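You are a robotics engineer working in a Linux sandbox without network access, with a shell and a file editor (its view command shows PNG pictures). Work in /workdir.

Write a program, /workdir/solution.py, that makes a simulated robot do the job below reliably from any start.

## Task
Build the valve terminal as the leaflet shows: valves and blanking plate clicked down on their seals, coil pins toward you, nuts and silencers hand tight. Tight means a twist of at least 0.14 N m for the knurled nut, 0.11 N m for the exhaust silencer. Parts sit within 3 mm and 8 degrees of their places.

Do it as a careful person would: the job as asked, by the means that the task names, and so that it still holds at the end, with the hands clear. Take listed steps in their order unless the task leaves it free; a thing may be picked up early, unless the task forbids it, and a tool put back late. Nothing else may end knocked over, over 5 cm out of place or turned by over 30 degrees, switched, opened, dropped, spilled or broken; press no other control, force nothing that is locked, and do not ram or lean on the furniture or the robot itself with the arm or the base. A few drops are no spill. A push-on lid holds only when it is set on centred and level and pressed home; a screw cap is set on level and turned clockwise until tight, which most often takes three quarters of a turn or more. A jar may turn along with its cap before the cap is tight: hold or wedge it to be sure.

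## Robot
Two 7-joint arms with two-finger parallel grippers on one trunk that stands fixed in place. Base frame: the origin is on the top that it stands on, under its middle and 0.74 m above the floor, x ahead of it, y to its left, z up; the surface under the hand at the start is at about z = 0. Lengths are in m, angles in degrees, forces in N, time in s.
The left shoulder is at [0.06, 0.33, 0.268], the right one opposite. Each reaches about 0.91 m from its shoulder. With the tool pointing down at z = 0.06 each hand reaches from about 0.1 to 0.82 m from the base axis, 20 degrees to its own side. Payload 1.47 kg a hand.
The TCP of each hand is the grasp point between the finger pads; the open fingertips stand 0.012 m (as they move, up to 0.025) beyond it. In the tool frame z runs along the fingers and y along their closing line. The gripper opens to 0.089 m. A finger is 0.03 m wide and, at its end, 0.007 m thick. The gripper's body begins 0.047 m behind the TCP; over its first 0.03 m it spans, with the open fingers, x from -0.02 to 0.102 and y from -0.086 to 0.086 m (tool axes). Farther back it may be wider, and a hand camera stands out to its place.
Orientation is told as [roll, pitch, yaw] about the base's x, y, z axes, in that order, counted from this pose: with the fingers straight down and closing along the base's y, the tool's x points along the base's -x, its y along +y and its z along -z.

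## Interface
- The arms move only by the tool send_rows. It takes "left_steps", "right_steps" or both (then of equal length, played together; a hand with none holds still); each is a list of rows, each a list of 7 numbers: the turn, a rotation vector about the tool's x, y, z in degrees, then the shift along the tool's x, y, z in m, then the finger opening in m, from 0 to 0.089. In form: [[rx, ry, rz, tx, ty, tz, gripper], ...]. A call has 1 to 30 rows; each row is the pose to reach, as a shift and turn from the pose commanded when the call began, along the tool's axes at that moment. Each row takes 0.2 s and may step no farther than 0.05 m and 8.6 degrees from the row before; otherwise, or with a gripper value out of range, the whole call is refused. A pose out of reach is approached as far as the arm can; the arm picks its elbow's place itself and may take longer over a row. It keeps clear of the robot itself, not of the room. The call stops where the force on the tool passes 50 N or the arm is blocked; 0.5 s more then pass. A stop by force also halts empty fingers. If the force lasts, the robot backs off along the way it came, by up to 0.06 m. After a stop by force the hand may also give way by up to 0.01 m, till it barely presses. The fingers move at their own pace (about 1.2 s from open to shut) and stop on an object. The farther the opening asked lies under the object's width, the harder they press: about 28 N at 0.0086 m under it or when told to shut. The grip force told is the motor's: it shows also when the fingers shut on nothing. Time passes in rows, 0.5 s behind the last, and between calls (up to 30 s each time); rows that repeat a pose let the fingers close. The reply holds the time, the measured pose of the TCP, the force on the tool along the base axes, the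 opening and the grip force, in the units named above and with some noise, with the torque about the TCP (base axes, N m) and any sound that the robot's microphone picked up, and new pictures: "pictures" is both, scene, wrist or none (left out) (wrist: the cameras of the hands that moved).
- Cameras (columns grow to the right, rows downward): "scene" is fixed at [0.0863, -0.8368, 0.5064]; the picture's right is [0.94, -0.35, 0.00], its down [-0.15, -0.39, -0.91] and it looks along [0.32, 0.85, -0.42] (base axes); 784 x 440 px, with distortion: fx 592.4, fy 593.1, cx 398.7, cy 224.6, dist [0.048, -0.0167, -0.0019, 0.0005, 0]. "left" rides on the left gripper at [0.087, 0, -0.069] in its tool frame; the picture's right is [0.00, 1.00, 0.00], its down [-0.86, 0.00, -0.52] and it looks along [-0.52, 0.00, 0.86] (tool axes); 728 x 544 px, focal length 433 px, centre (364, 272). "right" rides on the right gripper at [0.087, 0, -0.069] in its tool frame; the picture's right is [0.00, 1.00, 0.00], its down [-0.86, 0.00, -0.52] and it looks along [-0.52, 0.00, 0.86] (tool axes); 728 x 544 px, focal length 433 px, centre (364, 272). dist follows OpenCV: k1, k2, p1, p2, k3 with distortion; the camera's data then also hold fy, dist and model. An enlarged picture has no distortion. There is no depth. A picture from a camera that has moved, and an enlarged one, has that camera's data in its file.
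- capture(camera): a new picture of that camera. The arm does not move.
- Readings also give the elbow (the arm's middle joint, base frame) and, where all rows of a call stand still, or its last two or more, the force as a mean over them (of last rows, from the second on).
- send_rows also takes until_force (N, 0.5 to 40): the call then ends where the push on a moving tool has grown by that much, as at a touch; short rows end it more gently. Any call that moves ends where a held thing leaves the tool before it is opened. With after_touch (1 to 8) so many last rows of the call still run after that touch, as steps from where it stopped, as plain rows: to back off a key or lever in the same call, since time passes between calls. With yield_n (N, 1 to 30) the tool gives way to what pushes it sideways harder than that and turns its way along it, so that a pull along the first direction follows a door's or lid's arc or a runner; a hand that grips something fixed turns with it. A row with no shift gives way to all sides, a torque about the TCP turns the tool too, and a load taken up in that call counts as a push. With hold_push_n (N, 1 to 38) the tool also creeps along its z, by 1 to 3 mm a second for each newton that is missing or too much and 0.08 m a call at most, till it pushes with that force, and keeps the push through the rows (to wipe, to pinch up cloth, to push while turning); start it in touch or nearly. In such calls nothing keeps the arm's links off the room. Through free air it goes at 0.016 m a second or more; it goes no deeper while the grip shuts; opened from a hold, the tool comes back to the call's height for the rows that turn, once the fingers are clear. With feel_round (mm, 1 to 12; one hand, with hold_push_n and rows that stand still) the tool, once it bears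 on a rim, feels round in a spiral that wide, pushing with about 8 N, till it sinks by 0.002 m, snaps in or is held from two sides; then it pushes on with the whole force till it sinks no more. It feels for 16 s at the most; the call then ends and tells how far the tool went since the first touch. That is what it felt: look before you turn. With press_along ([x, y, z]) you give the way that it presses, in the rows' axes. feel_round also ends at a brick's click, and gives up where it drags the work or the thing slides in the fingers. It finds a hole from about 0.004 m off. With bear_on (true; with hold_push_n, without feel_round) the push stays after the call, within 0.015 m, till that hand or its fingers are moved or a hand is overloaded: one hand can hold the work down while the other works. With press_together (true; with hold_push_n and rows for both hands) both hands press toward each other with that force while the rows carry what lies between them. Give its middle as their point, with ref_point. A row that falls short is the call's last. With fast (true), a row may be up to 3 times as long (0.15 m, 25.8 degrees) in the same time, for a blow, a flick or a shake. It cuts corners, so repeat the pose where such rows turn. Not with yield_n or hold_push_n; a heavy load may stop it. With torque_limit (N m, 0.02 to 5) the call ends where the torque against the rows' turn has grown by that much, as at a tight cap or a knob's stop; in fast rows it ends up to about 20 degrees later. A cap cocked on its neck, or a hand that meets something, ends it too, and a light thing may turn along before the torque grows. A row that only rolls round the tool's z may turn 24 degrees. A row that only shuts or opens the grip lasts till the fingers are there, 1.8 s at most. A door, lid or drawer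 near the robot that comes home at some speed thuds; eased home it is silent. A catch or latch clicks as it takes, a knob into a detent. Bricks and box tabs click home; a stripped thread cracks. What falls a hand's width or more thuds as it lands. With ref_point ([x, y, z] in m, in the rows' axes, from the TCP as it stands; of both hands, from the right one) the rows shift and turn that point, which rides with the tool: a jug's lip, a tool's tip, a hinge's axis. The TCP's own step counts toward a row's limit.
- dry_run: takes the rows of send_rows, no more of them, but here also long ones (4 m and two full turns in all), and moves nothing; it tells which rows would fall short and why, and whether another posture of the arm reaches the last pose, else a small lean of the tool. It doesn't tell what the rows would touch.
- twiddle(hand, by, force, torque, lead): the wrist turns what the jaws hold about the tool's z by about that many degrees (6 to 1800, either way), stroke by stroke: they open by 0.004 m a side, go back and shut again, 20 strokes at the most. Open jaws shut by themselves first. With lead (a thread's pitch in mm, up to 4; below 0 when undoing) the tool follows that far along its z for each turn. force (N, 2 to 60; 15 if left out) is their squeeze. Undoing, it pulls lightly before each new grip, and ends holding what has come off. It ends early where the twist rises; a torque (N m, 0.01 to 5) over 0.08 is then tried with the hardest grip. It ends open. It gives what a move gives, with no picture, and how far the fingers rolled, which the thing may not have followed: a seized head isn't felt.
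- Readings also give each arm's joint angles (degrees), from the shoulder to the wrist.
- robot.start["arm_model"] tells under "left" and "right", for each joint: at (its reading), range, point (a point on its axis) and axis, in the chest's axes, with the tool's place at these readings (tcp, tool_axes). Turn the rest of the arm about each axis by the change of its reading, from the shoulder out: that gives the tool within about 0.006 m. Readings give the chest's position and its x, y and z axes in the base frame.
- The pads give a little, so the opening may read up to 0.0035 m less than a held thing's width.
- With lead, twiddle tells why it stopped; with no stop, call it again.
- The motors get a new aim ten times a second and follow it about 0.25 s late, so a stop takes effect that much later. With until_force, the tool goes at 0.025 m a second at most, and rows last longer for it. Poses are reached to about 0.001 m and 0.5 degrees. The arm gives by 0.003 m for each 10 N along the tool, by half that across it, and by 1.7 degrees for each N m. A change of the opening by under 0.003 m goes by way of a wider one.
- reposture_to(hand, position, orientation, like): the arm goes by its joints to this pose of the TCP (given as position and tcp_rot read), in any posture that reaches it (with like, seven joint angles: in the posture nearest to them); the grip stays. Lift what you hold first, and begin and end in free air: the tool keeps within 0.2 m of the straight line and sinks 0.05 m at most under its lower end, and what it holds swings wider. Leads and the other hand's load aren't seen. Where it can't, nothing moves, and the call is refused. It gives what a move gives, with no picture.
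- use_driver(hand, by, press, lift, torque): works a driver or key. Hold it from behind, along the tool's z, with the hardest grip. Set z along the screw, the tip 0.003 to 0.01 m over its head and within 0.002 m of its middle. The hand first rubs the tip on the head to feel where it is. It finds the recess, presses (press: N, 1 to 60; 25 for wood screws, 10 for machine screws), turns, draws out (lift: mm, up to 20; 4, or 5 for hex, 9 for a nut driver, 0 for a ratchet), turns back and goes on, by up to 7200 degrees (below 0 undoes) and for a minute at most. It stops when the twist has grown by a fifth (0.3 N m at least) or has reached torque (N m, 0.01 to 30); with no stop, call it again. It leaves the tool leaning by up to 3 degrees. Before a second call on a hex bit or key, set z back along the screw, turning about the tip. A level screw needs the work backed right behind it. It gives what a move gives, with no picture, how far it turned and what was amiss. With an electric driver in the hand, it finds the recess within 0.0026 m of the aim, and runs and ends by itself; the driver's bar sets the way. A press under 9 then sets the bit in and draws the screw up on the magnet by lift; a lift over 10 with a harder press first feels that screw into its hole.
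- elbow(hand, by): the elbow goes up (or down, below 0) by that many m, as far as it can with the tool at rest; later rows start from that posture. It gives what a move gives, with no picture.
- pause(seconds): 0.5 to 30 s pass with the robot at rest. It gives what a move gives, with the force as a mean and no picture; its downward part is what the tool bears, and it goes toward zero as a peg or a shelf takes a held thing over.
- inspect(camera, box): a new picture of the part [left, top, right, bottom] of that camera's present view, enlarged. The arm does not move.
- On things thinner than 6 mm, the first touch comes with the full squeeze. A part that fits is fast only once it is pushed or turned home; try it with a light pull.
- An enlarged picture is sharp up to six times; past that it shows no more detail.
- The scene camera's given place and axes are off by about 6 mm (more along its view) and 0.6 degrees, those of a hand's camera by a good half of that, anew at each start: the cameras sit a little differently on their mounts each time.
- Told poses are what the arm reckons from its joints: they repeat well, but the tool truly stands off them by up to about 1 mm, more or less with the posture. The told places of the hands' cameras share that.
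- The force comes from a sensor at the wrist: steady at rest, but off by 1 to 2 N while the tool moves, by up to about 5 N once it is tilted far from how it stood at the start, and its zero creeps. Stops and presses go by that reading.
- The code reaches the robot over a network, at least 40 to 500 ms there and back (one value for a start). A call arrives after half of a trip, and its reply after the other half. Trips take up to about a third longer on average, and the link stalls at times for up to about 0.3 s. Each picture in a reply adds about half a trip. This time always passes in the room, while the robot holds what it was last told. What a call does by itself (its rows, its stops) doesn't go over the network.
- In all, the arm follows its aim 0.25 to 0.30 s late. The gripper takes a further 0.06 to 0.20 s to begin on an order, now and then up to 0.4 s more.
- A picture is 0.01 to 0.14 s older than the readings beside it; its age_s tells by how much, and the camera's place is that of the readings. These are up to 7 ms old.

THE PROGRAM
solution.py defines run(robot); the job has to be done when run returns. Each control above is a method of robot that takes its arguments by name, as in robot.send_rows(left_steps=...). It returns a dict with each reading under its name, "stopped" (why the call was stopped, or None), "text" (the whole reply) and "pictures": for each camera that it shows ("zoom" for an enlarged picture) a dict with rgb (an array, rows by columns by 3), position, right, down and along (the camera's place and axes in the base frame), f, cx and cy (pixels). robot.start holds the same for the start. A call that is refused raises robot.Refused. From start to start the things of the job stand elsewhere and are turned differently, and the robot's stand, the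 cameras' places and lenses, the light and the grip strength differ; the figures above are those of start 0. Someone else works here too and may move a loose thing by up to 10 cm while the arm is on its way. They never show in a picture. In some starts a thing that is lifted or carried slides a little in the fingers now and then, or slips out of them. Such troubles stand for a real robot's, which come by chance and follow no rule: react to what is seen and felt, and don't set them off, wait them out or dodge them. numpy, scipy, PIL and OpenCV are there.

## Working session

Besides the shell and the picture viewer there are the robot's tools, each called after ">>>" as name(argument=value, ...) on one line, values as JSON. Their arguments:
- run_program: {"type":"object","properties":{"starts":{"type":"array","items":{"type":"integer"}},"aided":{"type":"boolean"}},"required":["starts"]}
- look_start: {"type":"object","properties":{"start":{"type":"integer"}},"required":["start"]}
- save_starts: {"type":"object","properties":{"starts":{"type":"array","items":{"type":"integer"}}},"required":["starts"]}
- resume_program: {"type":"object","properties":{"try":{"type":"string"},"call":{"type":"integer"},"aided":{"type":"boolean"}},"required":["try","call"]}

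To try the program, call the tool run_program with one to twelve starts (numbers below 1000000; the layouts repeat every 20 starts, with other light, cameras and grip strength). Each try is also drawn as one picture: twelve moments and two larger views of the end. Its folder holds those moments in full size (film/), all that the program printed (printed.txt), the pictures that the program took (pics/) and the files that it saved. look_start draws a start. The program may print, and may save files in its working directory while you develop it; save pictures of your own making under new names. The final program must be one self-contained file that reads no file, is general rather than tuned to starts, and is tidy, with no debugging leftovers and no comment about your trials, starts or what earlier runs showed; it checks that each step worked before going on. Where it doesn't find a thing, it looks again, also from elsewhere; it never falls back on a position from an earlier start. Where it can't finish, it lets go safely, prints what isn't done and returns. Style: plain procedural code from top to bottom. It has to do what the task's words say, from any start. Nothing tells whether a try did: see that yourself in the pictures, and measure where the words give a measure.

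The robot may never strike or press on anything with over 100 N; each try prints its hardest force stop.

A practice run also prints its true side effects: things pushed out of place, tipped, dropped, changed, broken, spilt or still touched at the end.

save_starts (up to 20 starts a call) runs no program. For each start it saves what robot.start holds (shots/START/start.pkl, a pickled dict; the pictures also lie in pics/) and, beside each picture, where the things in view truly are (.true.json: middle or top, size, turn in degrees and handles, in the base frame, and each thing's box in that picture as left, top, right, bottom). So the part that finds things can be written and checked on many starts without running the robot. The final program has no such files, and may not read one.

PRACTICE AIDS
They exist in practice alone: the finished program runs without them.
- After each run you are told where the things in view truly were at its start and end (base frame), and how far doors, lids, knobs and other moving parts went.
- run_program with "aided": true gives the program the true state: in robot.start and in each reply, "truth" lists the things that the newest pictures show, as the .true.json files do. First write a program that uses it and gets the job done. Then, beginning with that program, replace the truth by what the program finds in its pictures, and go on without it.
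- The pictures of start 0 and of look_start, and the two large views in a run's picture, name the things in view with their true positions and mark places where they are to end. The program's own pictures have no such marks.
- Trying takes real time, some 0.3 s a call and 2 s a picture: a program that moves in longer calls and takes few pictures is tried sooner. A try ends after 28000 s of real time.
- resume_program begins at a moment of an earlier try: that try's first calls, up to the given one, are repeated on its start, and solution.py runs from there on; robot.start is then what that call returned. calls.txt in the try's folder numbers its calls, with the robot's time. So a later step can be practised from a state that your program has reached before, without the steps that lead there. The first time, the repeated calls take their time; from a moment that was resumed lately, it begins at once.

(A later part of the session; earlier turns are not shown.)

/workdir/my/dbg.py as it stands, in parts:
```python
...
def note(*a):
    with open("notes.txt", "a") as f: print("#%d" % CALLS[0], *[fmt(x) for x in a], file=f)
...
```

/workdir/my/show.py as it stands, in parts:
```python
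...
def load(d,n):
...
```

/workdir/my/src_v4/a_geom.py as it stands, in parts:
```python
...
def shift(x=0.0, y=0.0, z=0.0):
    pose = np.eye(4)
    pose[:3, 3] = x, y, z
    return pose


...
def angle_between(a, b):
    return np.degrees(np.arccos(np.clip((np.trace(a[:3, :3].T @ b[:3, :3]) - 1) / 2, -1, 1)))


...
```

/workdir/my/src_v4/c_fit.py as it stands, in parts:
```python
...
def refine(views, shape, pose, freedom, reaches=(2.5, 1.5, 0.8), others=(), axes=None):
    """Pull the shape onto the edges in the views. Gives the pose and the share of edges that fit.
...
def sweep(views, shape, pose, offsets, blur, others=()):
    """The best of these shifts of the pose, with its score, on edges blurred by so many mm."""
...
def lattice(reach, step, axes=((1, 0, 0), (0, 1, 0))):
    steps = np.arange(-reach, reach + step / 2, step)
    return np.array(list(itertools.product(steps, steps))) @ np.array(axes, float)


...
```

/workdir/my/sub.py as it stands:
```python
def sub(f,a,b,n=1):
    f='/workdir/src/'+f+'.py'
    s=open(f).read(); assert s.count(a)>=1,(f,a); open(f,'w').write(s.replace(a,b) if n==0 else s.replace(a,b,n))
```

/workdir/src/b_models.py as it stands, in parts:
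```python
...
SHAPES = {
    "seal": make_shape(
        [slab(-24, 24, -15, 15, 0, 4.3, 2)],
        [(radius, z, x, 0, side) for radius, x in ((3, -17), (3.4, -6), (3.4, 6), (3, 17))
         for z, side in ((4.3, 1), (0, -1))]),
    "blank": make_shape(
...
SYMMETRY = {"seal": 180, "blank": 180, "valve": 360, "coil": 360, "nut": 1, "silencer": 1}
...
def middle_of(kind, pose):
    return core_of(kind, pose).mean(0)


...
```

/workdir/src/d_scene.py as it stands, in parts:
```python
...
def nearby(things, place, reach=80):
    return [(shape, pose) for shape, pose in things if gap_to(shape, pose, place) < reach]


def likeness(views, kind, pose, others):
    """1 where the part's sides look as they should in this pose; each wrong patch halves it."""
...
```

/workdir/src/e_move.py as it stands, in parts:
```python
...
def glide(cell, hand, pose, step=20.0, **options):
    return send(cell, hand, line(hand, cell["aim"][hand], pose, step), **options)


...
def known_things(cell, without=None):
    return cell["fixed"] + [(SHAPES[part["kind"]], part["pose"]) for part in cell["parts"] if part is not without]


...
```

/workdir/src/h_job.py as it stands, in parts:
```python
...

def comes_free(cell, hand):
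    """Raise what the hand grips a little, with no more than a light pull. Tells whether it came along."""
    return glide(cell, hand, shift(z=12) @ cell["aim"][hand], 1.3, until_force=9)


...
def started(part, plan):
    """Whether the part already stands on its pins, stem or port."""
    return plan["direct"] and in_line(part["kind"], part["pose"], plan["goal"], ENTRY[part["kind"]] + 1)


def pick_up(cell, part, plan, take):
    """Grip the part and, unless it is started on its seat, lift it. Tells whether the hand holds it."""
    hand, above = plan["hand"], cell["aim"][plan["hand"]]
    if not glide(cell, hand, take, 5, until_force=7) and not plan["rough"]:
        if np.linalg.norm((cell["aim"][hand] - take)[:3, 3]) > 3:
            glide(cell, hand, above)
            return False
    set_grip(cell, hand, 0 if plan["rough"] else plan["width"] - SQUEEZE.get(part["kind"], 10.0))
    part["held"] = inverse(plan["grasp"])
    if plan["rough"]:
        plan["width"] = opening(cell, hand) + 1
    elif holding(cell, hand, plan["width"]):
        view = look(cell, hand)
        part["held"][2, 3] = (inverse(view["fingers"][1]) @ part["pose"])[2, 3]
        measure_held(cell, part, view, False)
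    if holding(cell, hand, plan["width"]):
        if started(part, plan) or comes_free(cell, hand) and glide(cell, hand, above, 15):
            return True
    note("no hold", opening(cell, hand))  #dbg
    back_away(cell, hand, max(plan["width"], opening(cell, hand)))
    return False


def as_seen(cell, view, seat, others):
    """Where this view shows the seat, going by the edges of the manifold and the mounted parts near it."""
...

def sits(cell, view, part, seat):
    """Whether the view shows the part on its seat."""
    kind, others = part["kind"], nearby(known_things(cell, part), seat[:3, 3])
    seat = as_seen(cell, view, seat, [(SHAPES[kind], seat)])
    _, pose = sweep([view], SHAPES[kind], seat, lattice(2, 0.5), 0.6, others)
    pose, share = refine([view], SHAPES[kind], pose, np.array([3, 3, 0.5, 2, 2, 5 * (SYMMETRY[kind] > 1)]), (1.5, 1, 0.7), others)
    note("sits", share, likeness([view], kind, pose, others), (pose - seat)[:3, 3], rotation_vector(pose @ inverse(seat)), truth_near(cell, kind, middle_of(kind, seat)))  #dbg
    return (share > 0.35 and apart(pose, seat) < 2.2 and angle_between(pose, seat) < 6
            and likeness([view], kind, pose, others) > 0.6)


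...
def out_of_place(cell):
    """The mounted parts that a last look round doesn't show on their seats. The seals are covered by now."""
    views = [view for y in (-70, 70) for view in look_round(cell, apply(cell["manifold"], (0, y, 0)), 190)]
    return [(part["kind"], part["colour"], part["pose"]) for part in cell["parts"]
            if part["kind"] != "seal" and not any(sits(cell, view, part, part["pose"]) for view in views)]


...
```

```bash
cd /workdir; cat my/build.py my/dbg.py my/sum.py my/t13.py my/n.sh my/sub.py my/x5.py; ls runs; df -h . | tail -1
```

```text
#!/usr/bin/env python3
# build.py            -> development build
# build.py cpNN.pkl   -> development build that resumes from a checkpoint
# build.py final      -> clean build
import sys,glob,re,pickle
s=''.join(open(f).read().rstrip('\n')+'\n\n\n' for f in sorted(glob.glob('/workdir/src/[a-z]_*.py'))).rstrip('\n')+'\n'
a=sys.argv[1] if len(sys.argv)>1 else ''
if a=='final':
    out=[]
    for l in s.split('\n'):
        if '#dbg' in l:
            alt=l.split('#dbg')[1].strip()
            if alt: out.append(re.match(' *',l).group()+alt)
        else: out.append(l)
    s='\n'.join(out)
else:
    s+=open('/workdir/my/dbg.py').read()
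    for a in sys.argv[1:]:
        if a.endswith('.py'): s+='\n'+open(a).read()
        else: b=open(a,'rb').read();s+='RESUME = %r\n'%b;print('call',pickle.loads(b)[2])
compile(s,'solution.py','exec')
open('/workdir/solution.py','w').write(s);print(len(s.split('\n')),'lines')


# ---- development helpers
import pickle, time, os, sys
CALLS = [0]; CAP = [7500]
RESUME = None
def fmt(x):
    if isinstance(x, np.ndarray) and x.shape == (4, 4):
        return "<%.1f %.1f %.1f y%.0f%s>" % (*x[:3, 3], heading(x), " l%.0f" % lean(x) if lean(x) > 1 else "")
    if isinstance(x, (np.ndarray, list, tuple)):
        return "[" + " ".join(fmt(v) for v in x) + "]"
    if isinstance(x, (float, np.floating)):
        return "%.2f" % x if abs(x) < 1 else "%.1f" % x
    return str(x)
def note(*a):
    with open("notes.txt", "a") as f: print("#%d" % CALLS[0], *[fmt(x) for x in a], file=f)
def extra(r):
    return [l for l in r["text"].split("\n") if l.strip() and not l.startswith(("left_", "right_", "chest", "time_s", "left joints", "right joints")) and "stops so far" not in l]
def trace(cell, hand, options):
    r = cell["reading"]
    with open("trace.txt", "a") as f:
        print(CALLS[0], r["time_s"], hand, fmt(tool_pose(cell, hand) @ DOWN), fmt((tool_pose(cell, hand) - cell["aim"][hand])[:3, 3]), "w", fmt(opening(cell, hand)), r[hand + "_gripper_force"], "F", fmt(r[hand + "_contact_force"]), "J", [round(j) for j in r[hand + "_joint angles"]], options, extra(r), file=f)
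    e = [l for l in extra(r) if not ("until_force" in options and "as much as was asked" in l)]
    if e: note("   >", " | ".join(e)[:300])
def keep(cell, hand, view):
    pickle.dump(dict({k: v for k, v in view.items() if k in ("told", "pose", "f", "centre", "tint")}, hand=hand, tool=view["fingers"][1], width=opening(cell, hand), cell=plain(cell)), open("v%03d.pkl" % CALLS[0], "wb"))
def plain(cell):
    c = {k: v for k, v in cell.items() if k not in ("robot", "reading", "parts", "fixed", "backdrop", "before")}
    c["clutter"] = c["clutter"].astype(np.float16)
    c["parts"] = [{k: v for k, v in p.items() if k != "seen in"} for p in cell["parts"]]
    c["fixed"] = [([k for k in SHAPES if SHAPES[k] is s][0], p) for s, p in cell["fixed"]]
    return c
NAMES = {'seal': 'seal plate', 'valve': 'switching valve', 'blank': 'blanking plate', 'coil': 'solenoid coil', 'nut': 'knurled nut', 'silencer': 'exhaust silencer'}
def truth_gap(cell, kind, pose):
    T = cell["reading"].get("truth") or []
    T = T["things"] if isinstance(T, dict) else T
    c = apply(pose, [-3 * (kind == "coil"), 0, 0])
    g = [np.r_[np.array(t["centre"][:2]), t["foot_top_z"][0]] * 1000 - c for t in T if t["name"] == NAMES[kind] and "foot_top_z" in t]
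    g = [x for x in g if np.linalg.norm(x) < 25]
    return "truth" + fmt(min(g, key=np.linalg.norm)) if g else ""
def truth_near(cell, kind, place):
    T = LAST[0].get("truth") or []
    T = T["things"] if isinstance(T, dict) else T
    T = [t for t in T if t["name"] == NAMES[kind] and np.linalg.norm(np.array(t["centre"]) * 1000 - place) < 60]
    t = min(T, key=lambda t: np.linalg.norm(np.array(t["centre"]) * 1000 - place), default=None)
    return "TRUE %s y%s t%s" % ([round(x * 1000) for x in t["centre"]], t.get("yaw", -90) + 90, t.get("tilt")) if t else ""
LAST = [{}]
def checkpoint(cell, left):
    note("=====", 20 - len(left), left[0][0], left[0][1], "t", cell["reading"]["time_s"], "real %.0f" % (time.time() - T0))
    pickle.dump((plain(cell), len(left), CALLS[0]), open("cp%02d.pkl" % (20 - len(left)), "wb"))
class Counted:
    def __init__(self, robot): self.r = robot; self.Refused = robot.Refused
    def __getattr__(self, name):
        def call(**k):
            CALLS[0] += 1
            if time.time() - T0 > CAP[0]: note("FAILED", "time cap"); raise RuntimeError("development time cap")
            r = getattr(self.r, name)(**k)
            if name == "capture": LAST[0] = r
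            return r
        return call
def resume(cell, left):
    global T0
    T0 = time.time()
    cell["robot"] = Counted(cell["robot"])
    if RESUME is None:
        return left, False
    c, n, CALLS[0] = pickle.loads(RESUME)
    c["fixed"] = [(SHAPES[k], p) for k, p in c["fixed"]]; c["clutter"] = c["clutter"].astype(float)
    cell.update(c)
    cell["reading"] = cell["robot"].pause(seconds=0.5)
    return left[-n:], True
#!/usr/bin/env python3
# one line per step: condensed events
import sys,re
for d in sys.argv[1:]:
    d=d if '/' in d else 'runs/'+d
    print(d);out=None
    def flush():
        if out and (len(out)>2 or '-a' in sys.argv):
            o=[]
            for e in out:
                if o and o[-1][0]==e:o[-1][1]+=1
                else:o.append([e,1])
            print(' '.join(e+('*%d'%n if n>1 else '') for e,n in o)[:420])
    for l in open(d+'/notes.txt'):
        w=l.split();n=w[0]
        if '=====' in l: flush();out=['  %s %s:%s t%s |'%(n,w[2],w[3],w[6][:-2])];continue
        if out is None: continue
        if w[1]=='plan': out.append({'direct':'D','put':'P','rough':'R'}[w[3]])
        elif w[1]=='DROP': out.append('DROP'+n)
        elif 'left the tool' in l: out.append('SLIP'+n)
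        elif w[1]=='examined': out.append('ex'+re.search(r'\] (\S+)',l).group(1)[1:])
        elif w[1]=='askew': out[-1]+='/'+w[2][1:]
        elif w[1]=='lost': out.append('lost-'+w[2][:3])
        elif w[1]=='no': out.append('nohold')
        elif w[1]=='set': out.append('aside')
        elif w[1]=='dry': out.append('dry')
        elif w[1] in('FAILED','REFUSED'): out.append(w[1]+n)
        elif 'force' in l and 'passed' in l or 'blocked' in l: out.append('FORCE'+n)
    flush()
__name__='x'
exec(open('/workdir/my/show.py').read())
def joined(things):
    edges=np.vstack([np.c_[apply(p,s["edges"][:,:3]),(s["edges"][:,3:12].reshape(-1,3)@p[:3,:3].T).reshape(-1,9),s["edges"][:,12]] for s,p in things])
    return {"edges":edges,"corners":np.vstack([apply(p,s["corners"]) for s,p in things]),"planes":[pl@inverse(p) for s,p in things for pl in s["planes"]]}
STACK=joined([(SHAPES['valve'],np.eye(4)),(SHAPES['nut'],shift(9,0,56.9))])
for d in sys.argv[1:]:
    d='runs/'+d;N=sorted(int(os.path.basename(f)[1:-4]) for f in glob.glob(f'{d}/v*.pkl'))[-6:]
    V=[load(d,n) for n in N];c=V[0]['cell']
    out=[]
    for p in sorted([p for p in c['parts'] if p['kind']=='nut'],key=lambda p:-p['pose'][1,3]):
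        o=nearby(known_things(c,p),p['pose'][:3,3])
        _,P=sweep(V,SHAPES['nut'],p['pose'],np.vstack([lattice(5,.5)+(0,0,z) for z in (-1,0,1,2,3)]),.6,o)
        P,s=refine(V,SHAPES['nut'],P,np.array([3,3,3,1,1,0]),(1.5,1,.7),o)
        out.append(fmt((P-p['pose'])[:3,3])+'%.2f'%s)
    print(d,*out)
n () 
{ 
    awk -v a=$2 -v b=$3 '{k=substr($1,2)+0} k>=a&&k<=b' runs/$1/notes.txt | grep -v -E "   again |rejected" | cut -c1-${4:-190}
}
def sub(f,a,b,n=1):
    f='/workdir/src/'+f+'.py'
    s=open(f).read(); assert s.count(a)>=1,(f,a); open(f,'w').write(s.replace(a,b) if n==0 else s.replace(a,b,n))
def tv(cell):
    r = cell["robot"].capture(camera="scene"); T = r["truth"]; T = T["things"] if isinstance(T, dict) else T
    print([(t["name"][-4:], [round(x * 1000) for x in t["centre"]], t.get("yaw"), t.get("tilt")) for t in T if t["name"] in ("switching valve","solenoid coil") and t["centre"][1] > -0.06 and t["centre"][2]>.04])
def run(robot):
    cell = begin(robot); hand = "right"; tv(cell)
    for y in (-44.2, -8.1):
        at = shift(399.3, y, 120.5) @ turn(z=-90) @ DOWN
        cell["aim"][hand] = tool_pose(cell, hand)
        set_grip(cell, hand, 32); glide(cell, hand, shift(z=30) @ at); glide(cell, hand, at, 5); set_grip(cell, hand, 9); st(cell, "grip")
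        for f in (3, 4.5, 6, 9, 12, 16, 22):
            glide(cell, hand, shift(z=12) @ at, 1.3, until_force=f); st(cell, "pull %s" % f)
            popped = heard(cell, "pop")
            if popped: tv(cell)
            glide(cell, hand, shift(z=-4 * popped) @ at, 1.3, until_force=12); st(cell, "back")
            if popped:
                if not heard(cell, "snap"): feel_in(cell, hand, 15); st(cell, "feel")
                break
        back_away(cell, hand, 20); tv(cell)
002_start0
003_start0
004_start0
005_start0
006_start0
007_start1
007_start10
007_start12
007_start13
007_start15
007_start17
007_start19
007_start2
007_start3
007_start5
007_start6
007_start9
008_start1
008_start10
008_start3
009_start1
009_start10
009_start3
009_start5
010_start3
011_start3
012_start0
012_start4
012_start7
012_start8
013_start20
013_start21
013_start22
013_start25
013_start26
013_start29
013_start31
013_start35
014_start0
014_start1
014_start22
014_start3
014_start4
014_start7
015_start32
015_start33
015_start37
015_start40
015_start41
015_start42
015_start45
015_start49
016_start40
017_start40
018_start40
019_start40
020_start40
021_start40
022_start40
023_start40
024_start43
024_start44
024_start47
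024_start48
024_start50
024_start54
024_start56
024_start58
025_start58
026_start58
/dev/vda        252G  5.3G   76G   7% /
```

```bash
cd /workdir; python3 my/build.py; cat my/show.py; cat > my/t16.py <<'E'
__name__='x'
exec(open('/workdir/my/show.py').read())
for d in sys.argv[1:]:
    d='runs/'+d;N=sorted(int(os.path.basename(f)[1:-4]) for f in glob.glob(f'{d}/v*.pkl'))[-6:]
    V=[load(d,n) for n in N];c=V[0]['cell']
    out=[]
    for p in sorted([p for p in c['parts'] if p['kind']!='seal'],key=lambda p:(p['kind'],-p['pose'][1,3])):
        k=p['kind'];o=nearby(known_things(c,p),p['pose'][:3,3])
        _,P=sweep(V,SHAPES[k],p['pose'],lattice(6,.5),.6,o)
        P,s=refine(V,SHAPES[k],P,np.array([3,3,3,2,2,5*(SYMMETRY[k]>1)]),(1.5,1,.7),o)
        out.append('%s %.1f/%.0f/%.2f/%.1f'%(k[0],np.linalg.norm(middle_of(k,P)-middle_of(k,p['pose'])),angle_between(P,p['pose']),s,likeness(V,k,P,o)))
    print(d[5:],*out)
E
time python3 my/t16.py 024_start43 024_start44 024_start47 024_start48 024_start50 024_start54 024_start56 024_start58
```

```text
1796 lines
#!/usr/bin/env python3
# show.py run_dir call [call...]  -> my/t.png with overlays
exec(open('/workdir/my/off.py').read())
def load(d,n):
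    v=pickle.load(open(f'{d}/v{n:03d}.pkl','rb'))
    N=sorted(int(os.path.basename(f)[1:-4]) for f in glob.glob(f'{d}/v*.pkl'))
    F=sorted(glob.glob(f'{d}/pics/*.png'),key=lambda f:int(os.path.basename(f).split('_')[0]))
    i=len(F)+N.index(n)-len(N)
    for j in sorted(range(len(F)),key=lambda j:abs(j-i)):
        if np.abs(np.array(json.load(open(F[j][:-4]+'.json'))['position'])*1000-v['told'][:3,3]).max()<.06: break
    v['rgb']=cv2.imread(F[j])[:,:,::-1].copy();v['file']=F[j];v['bytes']=v['rgb'].tobytes()
    v['open']=np.ones(v['rgb'].shape[:2],bool);v['fingers']=finger_shape(v['width']),v['tool'];v['open']=~outline_mask(v,[v['fingers']],3)
    c=v['cell'];c['fixed']=[(SHAPES[k],p) for k,p in c['fixed']];c['clutter']=c['clutter'].astype(float)
    return v
if __name__=='__main__':
    ims=[];d=None;plainly=False
    for a in sys.argv[1:]:
        if a=='p': plainly=True;continue
        if not a.isdigit(): d=a if '/' in a else 'runs/'+a;continue
        v=load(d,int(a));im=(255*(v['rgb'][:,:,::-1]/255)**.75).astype(np.uint8).copy()
        for p in [] if plainly else v['cell']['parts']:
            draw(im,v,SHAPES[p['kind']],p['pose'],(0,255,0) if p['mounted'] else (0,0,255))
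        cv2.putText(im,d[5:]+' '+a,(4,16),0,.55,(0,255,255));ims.append(im)
    cols=min(len(ims),3 if len(ims)!=4 else 2);ims+=[ims[0]*0]*(-len(ims)%cols)
    im=np.vstack([np.hstack(ims[i:i+cols]) for i in range(0,len(ims),cols)])
    cv2.imwrite('/workdir/my/t.png',cv2.resize(im,None,fx=.7,fy=.7,interpolation=cv2.INTER_AREA) if cols==3 else im)
024_start43 b 1.0/1/0.64/1.0 c 1.5/0/0.79/1.0 c 1.7/1/0.77/1.0 c 2.0/2/0.76/1.0 c 1.3/1/0.74/1.0 n 1.5/3/0.70/1.0 n 1.6/3/0.70/1.0 n 1.4/1/0.64/1.0 n 1.4/1/0.62/1.0 s 1.2/0/0.76/1.0 s 0.9/0/0.76/1.0 v 1.0/2/0.66/1.0 v 0.9/1/0.69/1.0 v 1.0/2/0.69/1.0 v 1.1/2/0.70/1.0
024_start44 b 0.6/1/0.57/1.0 c 0.7/3/0.59/0.5 c 1.2/3/0.58/1.0 c 1.1/2/0.56/1.0 c 0.6/3/0.57/1.0 n 0.7/3/0.53/1.0 n 0.3/2/0.50/1.0 n 1.5/1/0.44/1.0 n 0.4/0/0.52/1.0 s 1.3/1/0.58/1.0 s 1.9/1/0.66/1.0 v 0.5/2/0.60/1.0 v 1.2/1/0.58/1.0 v 1.2/2/0.59/1.0 v 0.6/2/0.62/1.0
024_start47 b 0.9/1/0.72/1.0 c 1.3/2/0.80/1.0 c 1.4/1/0.80/1.0 c 1.2/2/0.78/1.0 c 0.8/1/0.78/1.0 n 0.8/3/0.73/1.0 n 0.9/2/0.67/1.0 n 0.9/2/0.64/1.0 n 0.7/2/0.65/1.0 s 0.4/0/0.80/1.0 s 0.3/0/0.77/1.0 v 0.4/2/0.74/1.0 v 0.7/2/0.71/1.0 v 0.4/2/0.70/1.0 v 0.5/2/0.68/1.0
024_start48 b 1.0/1/0.78/1.0 c 0.7/0/0.76/1.0 c 0.6/1/0.80/1.0 c 1.8/2/0.76/1.0 c 1.4/1/0.77/1.0 n 0.5/2/0.76/1.0 n 0.8/1/0.66/1.0 n 1.8/2/0.72/1.0 n 1.2/3/0.67/1.0 s 0.7/0/0.76/1.0 s 0.6/0/0.76/1.0 v 0.4/2/0.68/1.0 v 0.7/2/0.72/1.0 v 0.8/2/0.75/1.0 v 0.8/2/0.77/1.0
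024_start50 b 0.8/0/0.59/1.0 c 1.6/4/0.59/1.0 c 1.5/2/0.58/1.0 c 1.6/3/0.67/1.0 c 1.5/3/0.56/1.0 n 1.3/1/0.58/1.0 n 1.4/1/0.52/1.0 n 1.1/3/0.52/1.0 n 0.8/3/0.57/1.0 s 1.0/0/0.70/1.0 s 0.7/0/0.65/1.0 v 0.9/2/0.57/1.0 v 0.9/1/0.51/1.0 v 0.8/2/0.54/1.0 v 0.8/2/0.64/1.0
024_start54 b 0.7/1/0.64/1.0 c 2.5/2/0.69/0.5 c 0.8/2/0.76/1.0 c 1.5/2/0.72/1.0 c 0.4/1/0.70/1.0 n 2.6/3/0.62/1.0 n 0.7/0/0.58/1.0 n 1.2/2/0.64/1.0 n 0.2/4/0.64/1.0 s 0.9/0/0.75/1.0 s 0.4/0/0.74/1.0 v 1.2/1/0.63/1.0 v 0.8/2/0.71/1.0 v 0.4/2/0.69/1.0 v 0.2/2/0.69/1.0
024_start56 b 0.9/2/0.63/1.0 c 0.5/4/0.77/1.0 c 1.3/1/0.79/1.0 c 0.5/4/0.71/1.0 c 0.6/1/0.78/1.0 n 0.5/3/0.69/1.0 n 0.7/3/0.65/1.0 n 0.8/1/0.62/1.0 n 0.6/1/0.67/1.0 s 0.5/0/0.77/1.0 s 0.6/0/0.74/1.0 v 0.4/2/0.66/1.0 v 0.5/2/0.71/1.0 v 0.3/1/0.69/1.0 v 0.5/2/0.66/1.0
024_start58 b 1.2/1/0.57/1.0 c 4.5/3/0.53/0.5 c 0.4/2/0.72/1.0 c 0.2/3/0.68/1.0 c 0.6/5/0.76/1.0 n 6.0/1/0.55/1.0 n 0.3/3/0.56/1.0 n 0.5/2/0.55/1.0 n 0.6/1/0.60/1.0 s 0.7/1/0.73/1.0 s 0.9/0/0.71/1.0 v 1.8/2/0.54/1.0 v 0.4/1/0.67/1.0 v 0.3/1/0.64/1.0 v 0.3/2/0.65/1.0
real	0m22.496s
user	0m22.415s
sys	0m0.192s
```

```bash
cd /workdir; . my/n.sh; n 024_start48 128 142 200; echo; n 024_start50 319 330 200; grep -h "until_force': 9" runs/024_*/trace.txt runs/015_*/trace.txt | grep -v "\[\]$" | cut -c1-330 | head
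```

```text
#131 plan left direct 5.1 w 30 <338.9 271.5 0.0 y5> <338.9 271.5 27.9 y-175> <390.3 19.5 62.3 y-180> <390.3 19.5 34.4 y0> 0
#133 close look True True [0.06 -0.15 0.00] 0.44 
#135 no hold 20.1

#321 plan left direct 1.5 w 18.6 <305.5 222.7 0.0 y-0> <305.5 222.7 26.7 y-100> <398.5 142.5 118.0 y-104> <398.5 142.5 91.3 y-4> 0
#323 close look True True [1.5 -1.3 0.00] 0.00 
#325 no hold 9.4
```

```bash
cd /workdir; . my/n.sh; n 024_start48 136 175 200; echo; n 024_start50 326 365 200; awk '$1>=132&&$1<=138' runs/024_start48/trace.txt | cut -c1-260;  awk '$1>=322&&$1<=328' runs/024_start50/trace.txt | cut -c1-260; ls runs/024_start48/v1[34]*.pkl runs/024_start50/v3[23]*.pkl
```

```text
#144 found blank grey 0.44 <311.8 316.2 0.0 y24> True
#144 found blank grey 0.30 <472.0 -190.2 17.6 y1 l180> False
#150 examined blank [311.8 316.2 12.0] 0.46 <312.1 315.9 0.0 y24> 
#151 plan left direct 1.6 w 50 <312.1 315.9 0.0 y24> <312.1 315.9 25.8 y114> <390.3 19.5 60.2 y90> <390.3 19.5 34.4 y0> 0
#153 close look True True [0.37 0.17 0.00] 0.04 
#156 held 0.81 1.0 change [0.04 -0.21 0.03] [0.01 0.02 -0.19] [0.48]
#160 held 0.86 1.0 change [-0.20 0.13 0.03] [-0.01 0.05 0.12] [0.49 0.47 0.41 0.39 0.35 0.33]
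#160 marks 0.99 [0.50 0.31 -0.13]
#160 off [-1.0 -0.89 31.9] [0.08 0.22 -0.27]
#162 held 0.85 1.0 change [0.02 0.80 0.02] [-0.00 0.08 0.05] [0.48 0.47 0.41 0.36 0.32 0.35]
#162 marks 0.99 [0.39 0.28 0.03]
#162 off [-0.10 -0.69 13.6] [-0.25 -0.23 -0.28]
#164 held 0.83 1.0 change [0.00 0.05 0.02] [-0.00 0.07 -0.01] [0.51 0.48 0.40 0.35 0.31 0.35]
#164 off [-0.05 -0.70 13.7] [-0.32 -0.24 -0.26]
#166 held 0.86 1.0 change [0.01 -0.01 0.01] [-0.00 0.06 -0.00] [0.51 0.48 0.40 0.35 0.31 0.33]
#166 off [-0.40 0.69 14.6] [-0.38 -0.21 -0.25]
#168 held 0.83 1.0 change [0.01 0.01 0.01] [-0.00 0.05 0.04] [0.50 0.47 0.39 0.34 0.31 0.33]
#168 off [0.59 0.08 14.3] [-0.43 -0.22 -0.28]
#169    > heard: snap
#169 lowered [-0.73 0.51 0.24] [0.30 -1.1 -1.4]
#173 marks 0.96 [0.52 -0.10 0.09]
#173 sits 0.92 1.0 [0.27 0.30 -0.22] [-0.50 0.12 -0.26] 
#173 ===== 6 valve yellow t 298.6 real 392
#174 plan left direct 3.9 w 50 <132.5 32.4 0.0 y-88> <141.5 32.8 27.8 y-178> <390.3 100.5 62.2 y-90> <390.3 91.5 34.4 y0> 0

#334 found nut grey 0.57 <353.5 255.5 0.0 y-0> True
#334 found nut grey 0.34 <478.9 -146.1 9.3 y54 l90> False
#340 examined nut [353.5 255.5 10.5] 0.53 <353.6 255.2 0.0 y-0> 
#340 askew 0.55 <353.4 255.3 11.0 y15 l179>
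#341 plan left direct 0.04 w 18.6 <353.6 255.2 0.0 y-0> <353.6 255.2 26.7 y-100> <398.5 142.5 118.0 y-104> <398.5 142.5 91.3 y-4> 0
#343 close look True True [0.00 0.05 0.00] 0.00 
#346 held 0.97 1.0 change [0.25 -0.13 -0.01] [-0.00 -0.05 -0.00] [0.59]
#350 held 0.96 1.0 change [0.01 0.03 -0.01] [-0.01 -0.05 0.00] [0.62 0.55 0.53 0.52 0.48 0.44]
#350 marks 0.74 [0.41 1.2 0.21]
#350 off [-2.0 -3.2 32.1] [-0.18 -0.13 0.01]
#352 held 0.97 1.0 change [0.01 -0.03 -0.01] [0.00 -0.03 0.00] [0.57 0.52 0.47 0.49 0.43 0.41]
#352 marks 0.73 [0.56 -0.98 -0.06]
#352 off [-0.43 2.7 15.2] [-0.21 -0.13 0.03]
#354 held 0.93 1.0 change [0.05 -0.04 -0.01] [0.00 -0.03 0.00] [0.57 0.51 0.46 0.48 0.42 0.40]
#354 off [-0.07 0.22 15.3] [-0.22 -0.10 -0.02]
#355 lowered [0.40 0.10 8.8] [0.60 0.50 -0.20]
#356 first 6.7 [0.20 0.80 3.2]
132 229.2 left <338.5 270.8 105.1 y-175> [-0.38 -0.71 1.0] w 39.9 0.0 F [0.30 -0.10 0.10] J [-7, -27, 21, 163, 14, 43, 6] {'fast': True} []
134 233.5 left <338.9 271.7 27.2 y-176> [0.09 -0.75 0.83] w 39.9 0.1 F [0.00 0.10 0.30] J [-10, -8, 25, 167, 10, 21, 9] {'until_force': 7} []
135 235.2 left <338.8 271.7 27.2 y-176> [-0.01 -0.75 0.83] w 20.1 0.0 F [0.20 0.00 0.20] J [-10, -8, 25, 167, 10, 21, 9] {} []
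136 236.9 left <338.8 271.7 27.1 y-176> [-0.01 -0.75 0.73] w 37.2 0.1 F [0.30 -0.10 0.10] J [-10, -8, 25, 167, 10, 21, 9] {} []
137 238.2 left <338.5 271.5 47.7 y-176> [-0.31 -0.95 1.3] w 37.2 0.1 F [-0.10 -0.40 0.00] J [-9, -14, 24, 166, 13, 27, 7] {} []
138 239.5 left <338.8 271.7 92.5 y-176> [-0.01 -0.75 1.1] w 37.2 0.0 F [0.10 -0.30 0.30] J [-7, -24, 21, 164, 14, 39, 6] {} []
322 501.7 left <303.8 222.2 105.6 y-100> [-1.7 -0.51 0.66] w 28.4 0.2 F [-0.10 0.20 -0.50] J [-9, -36, 37, 166, 29, 48, 82] {'fast': True} []
324 505.7 left <307.7 221.2 26.9 y-100> [-0.89 -1.5 0.99] w 28.4 0.0 F [0.10 0.30 -0.60] J [-16, -14, 46, 168, 26, 23, 85] {'until_force': 7} []
325 507.3 left <307.7 221.2 26.9 y-100> [-0.89 -1.5 0.99] w 9.4 0.1 F [0.30 0.40 -0.50] J [-16, -14, 46, 168, 26, 23, 85] {} []
326 508.9 left <307.7 221.2 26.8 y-100> [-0.89 -1.5 0.89] w 25.2 0.1 F [0.40 0.30 -0.40] J [-16, -14, 46, 168, 26, 23, 85] {} []
327 510.2 left <307.6 221.3 47.2 y-100> [-0.99 -1.4 1.3] w 25.2 0.2 F [0.10 0.30 -0.70] J [-12, -20, 44, 168, 29, 30, 84] {} []
328 511.4 left <307.0 221.4 91.9 y-100> [-1.6 -1.3 0.99] w 25.2 0.0 F [-0.10 0.80 -0.30] J [-10, -32, 38, 166, 29, 44, 82] {} []
runs/024_start48/v133.pkl
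runs/024_start48/v140.pkl
runs/024_start48/v142.pkl
runs/024_start48/v144.pkl
runs/024_start48/v146.pkl
runs/024_start48/v148.pkl
runs/024_start50/v323.pkl
runs/024_start50/v330.pkl
runs/024_start50/v332.pkl
runs/024_start50/v334.pkl
runs/024_start50/v336.pkl
runs/024_start50/v338.pkl
```

```bash
cd /workdir; cp -r src my/src_v5; cat > my/e1.py <<'E'
exec(open('/workdir/my/sub.py').read())
sub('h_job','''def comes_free(cell, hand):
    """Raise what the hand grips a little, with no more than a light pull. Tells whether it came along."""
    return glide(cell, hand, shift(z=12) @ cell["aim"][hand], 1.3, until_force=9)''','''def comes_free(cell, hand, pull=5.5):
    """Raise what the hand grips a little, with a pull that leaves a latch shut. Tells whether it came along."""
    return glide(cell, hand, shift(z=12) @ cell["aim"][hand], 1.3, until_force=pull)''')
sub('h_job','''started(part, plan) or comes_free(cell, hand) and''','''started(part, plan) or comes_free(cell, hand, 9) and''')
sub('h_job','''def sits(cell, view, part, seat):
    """Whether the view shows the part on its seat."""
    kind, others = part["kind"], nearby(known_things(cell, part), seat[:3, 3])
    seat = as_seen(cell, view, seat, [(SHAPES[kind], seat)])
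    _, pose = sweep([view], SHAPES[kind], seat, lattice(2, 0.5), 0.6, others)
    pose, share = refine([view], SHAPES[kind], pose, np.array([3, 3, 0.5, 2, 2, 5 * (SYMMETRY[kind] > 1)]), (1.5, 1, 0.7), others)
''','''def fit_on_seat(views, kind, seat, reach, others):
    """The pose of a part within this reach of its seat, and the share of its edges that fit."""
    _, pose = sweep(views, SHAPES[kind], seat, lattice(reach, 0.5), 0.6, others)
    freedom = np.array([3, 3, reach / 4, 2, 2, 5 * (SYMMETRY[kind] > 1)])
    return refine(views, SHAPES[kind], pose, freedom, (1.5, 1, 0.7), others)


def sits(cell, view, part, seat):
    """Whether the view shows the part on its seat."""
    kind, others = part["kind"], nearby(known_things(cell, part), seat[:3, 3])
    seat = as_seen(cell, view, seat, [(SHAPES[kind], seat)])
    pose, share = fit_on_seat([view], kind, seat, 2, others)
''')
sub('h_job','''    return [(part["kind"], part["colour"], part["pose"]) for part in cell["parts"]
            if part["kind"] != "seal" and not any(sits(cell, view, part, part["pose"]) for view in views)]
''','''    amiss = []
    for part in cell["parts"]:
        kind, seat = part["kind"], part["pose"]
        pose, share = fit_on_seat(views, kind, seat, 6, nearby(known_things(cell, part), seat[:3, 3]))
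        off = np.linalg.norm(middle_of(kind, pose) - middle_of(kind, seat))
        note("last", kind, share, off, angle_between(pose, seat))  #dbg
        if kind != "seal" and (share < 0.3 or off > 3 or angle_between(pose, seat) > 8):
            amiss.append((kind, part["colour"], seat))
    return amiss
''')
E
python3 my/e1.py; grep -n "comes_free" src/*.py; grep -h "until_force': 9" runs/024_*/trace.txt | awk '{for(i=1;i<=NF;i++) if($i=="F") print $(i+3)}' | tr -d ']' | sort -n | awk '{a[NR]=$1} END{print a[1],a[2],a[5],a[int(NR/2)],a[NR],NR}'; grep -h -B1 "until_force': 9" runs/0[12]*/trace.txt | grep -i -E "stop|push" | cut -c1-300 | head -20
```

```text
src/h_job.py:43:def comes_free(cell, hand, pull=5.5):
src/h_job.py:86:        if started(part, plan) or comes_free(cell, hand, 9) and glide(cell, hand, above, 15):
src/h_job.py:168:    return heard(cell, "snap") or height_above(cell, hand, part, goal) < 1.5 and not comes_free(cell, hand)
src/h_job.py:196:    if part["kind"] == "nut" and height < 3 and comes_free(cell, hand):
src/h_job.py:283:        if not comes_free(cell, hand):
-1.7 -1.6 -1.4 -0.40 1.0 213
531 1239.5 left <348.1 -102.7 117.8 y-43> [0.64 1.4 -0.38] w 18.0 22.7 F [1.8 -0.40 3.0] J [-8, 52, 80, 111, -56, 70, -130] {'hold_push_n': 3, 'torque_limit': 0.2} []
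604 1393.4 left <348.9 -103.1 118.2 y-3> [1.4 -0.83 0.44] w 18.3 25.9 F [2.6 -0.60 3.9] J [-89, -21, 143, 114, 16, 50, -138] {'hold_push_n': 3, 'torque_limit': 0.2} []
273 611.6 left <497.5 -11.8 57.5 y-0> [-2.2 -0.41 -5.7] w 0.00 20.3 F [0.60 -0.50 0.50] J [3, 36, 40, 106, -30, 49, -122] {'until_force': 9} ['hardest press of base, trunk or arm so far: 58 N', 'stopped in row 6 (left hand): the held thing left the tool; the commanded pose is now the measured one']
555 963.5 right <394.5 100.9 117.2 y119> [-4.0 0.63 -1.8] w 18.0 24.3 F [0.70 -1.1 3.0] J [38, 22, 16, 108, -8, 51, 119] {'hold_push_n': 3, 'torque_limit': 0.07} []
615 1224.9 right <392.3 138.8 89.3 y-21 l6> [0.20 -2.7 0.30] w 19.5 25.9 F [0.70 0.80 3.5] J [38, 30, 21, 103, -21, 50, -89] {'hold_push_n': 4, 'feel_round': 3} ['the right tool went since the first touch: [0.0001, -0.0028, 0.0001]']
622 1251.2 right <392.8 138.4 89.2 y-21 l6> [0.30 -3.2 0.10] w 19.5 26.4 F [-0.40 -0.70 5.1] J [36, 30, 23, 103, -22, 50, -89] {'hold_push_n': 4, 'feel_round': 3} ['the right tool went since the first touch: [0.0003, -0.0033, 0.0001]']
631 1278.6 right <393.5 138.9 89.2 y-21 l6> [0.20 -2.6 0.10] w 19.5 25.8 F [0.80 -0.10 4.9] J [36, 31, 24, 102, -22, 50, -88] {'hold_push_n': 4, 'feel_round': 3} ['the right tool went since the first touch: [0.0004, -0.0028, 0.0001]']
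638 1355.1 left <344.0 242.0 88.9 y-93 l6> [2.2 2.3 -0.20] w 19.7 26.7 F [-1.9 0.20 4.5] J [18, -20, -4, 163, 7, 36, 95] {'hold_push_n': 4, 'feel_round': 3} ['the left tool went since the first touch: [0.0021, 0.0023, -0.0001]']
651 1386.1 left <341.0 242.5 88.7 y-93 l6> [1.3 2.6 -0.20] w 19.7 26.3 F [-2.0 2.3 4.6] J [16, -20, -1, 163, 8, 36, 95] {'hold_push_n': 4, 'feel_round': 3} ['the left tool went since the first touch: [0.0014, 0.0024, -0.0002]']
662 1415.7 left <341.3 242.8 88.4 y-94 l6> [1.1 2.3 -0.30] w 19.7 26.8 F [-2.7 1.2 5.2] J [14, -20, 0, 163, 10, 37, 93] {'hold_push_n': 4, 'feel_round': 3} ['the left tool went since the first touch: [0.001, 0.0025, -0.0002]']
670 1298.0 right <393.8 36.4 88.8 y-28 l5> [0.60 -3.0 0.00] w 19.2 26.2 F [0.60 -0.30 2.6] J [34, 16, 15, 122, -13, 42, -93] {'hold_push_n': 4, 'feel_round': 3} ['the right tool went since the first touch: [0.0003, -0.0032, 0.0]']
679 1325.2 right <391.7 41.2 88.6 y-27 l5> [0.30 -2.9 -0.10] w 19.2 25.6 F [0.80 -0.10 4.2] J [33, 16, 17, 122, -14, 42, -92] {'hold_push_n': 4, 'feel_round': 3} ['the right tool went since the first touch: [0.0001, -0.0028, -0.0001]']
688 1352.4 right <393.8 39.3 88.7 y-27 l5> [0.30 -2.2 0.10] w 19.2 26.1 F [0.30 0.30 2.9] J [31, 17, 19, 122, -15, 42, -93] {'hold_push_n': 4, 'feel_round': 3} ['the right tool went since the first touch: [0.0002, -0.0023, 0.0001]']
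0 1027.0 right <399.3 -7.2 125.9 y-90> [0.30 0.80 -6.6] w 18.4 22.7 F [0.00 -0.70 2.5] J [20, 8, 24, 126, -4, 46, -44] {'until_force': 9} ['heard: pop', "stopped in row 7 (right hand): the force on the tool changed by as much as was asked; the commanded pose now lies on the row's line, as far along 
0 995.2 right <399.7 -43.1 125.3 y-90> [0.40 1.1 -7.2] w 18.8 26.2 F [-1.6 0.00 1.1] J [18, 4, 22, 132, -2, 45, -48] {'until_force': 9} ["stopped in row 7 (right hand): the force on the tool changed by as much as was asked; the commanded pose now lies on the row's line, as far along as the tool got"
```

```bash
cd /workdir; python3 my/build.py
```

```text
1809 lines
```

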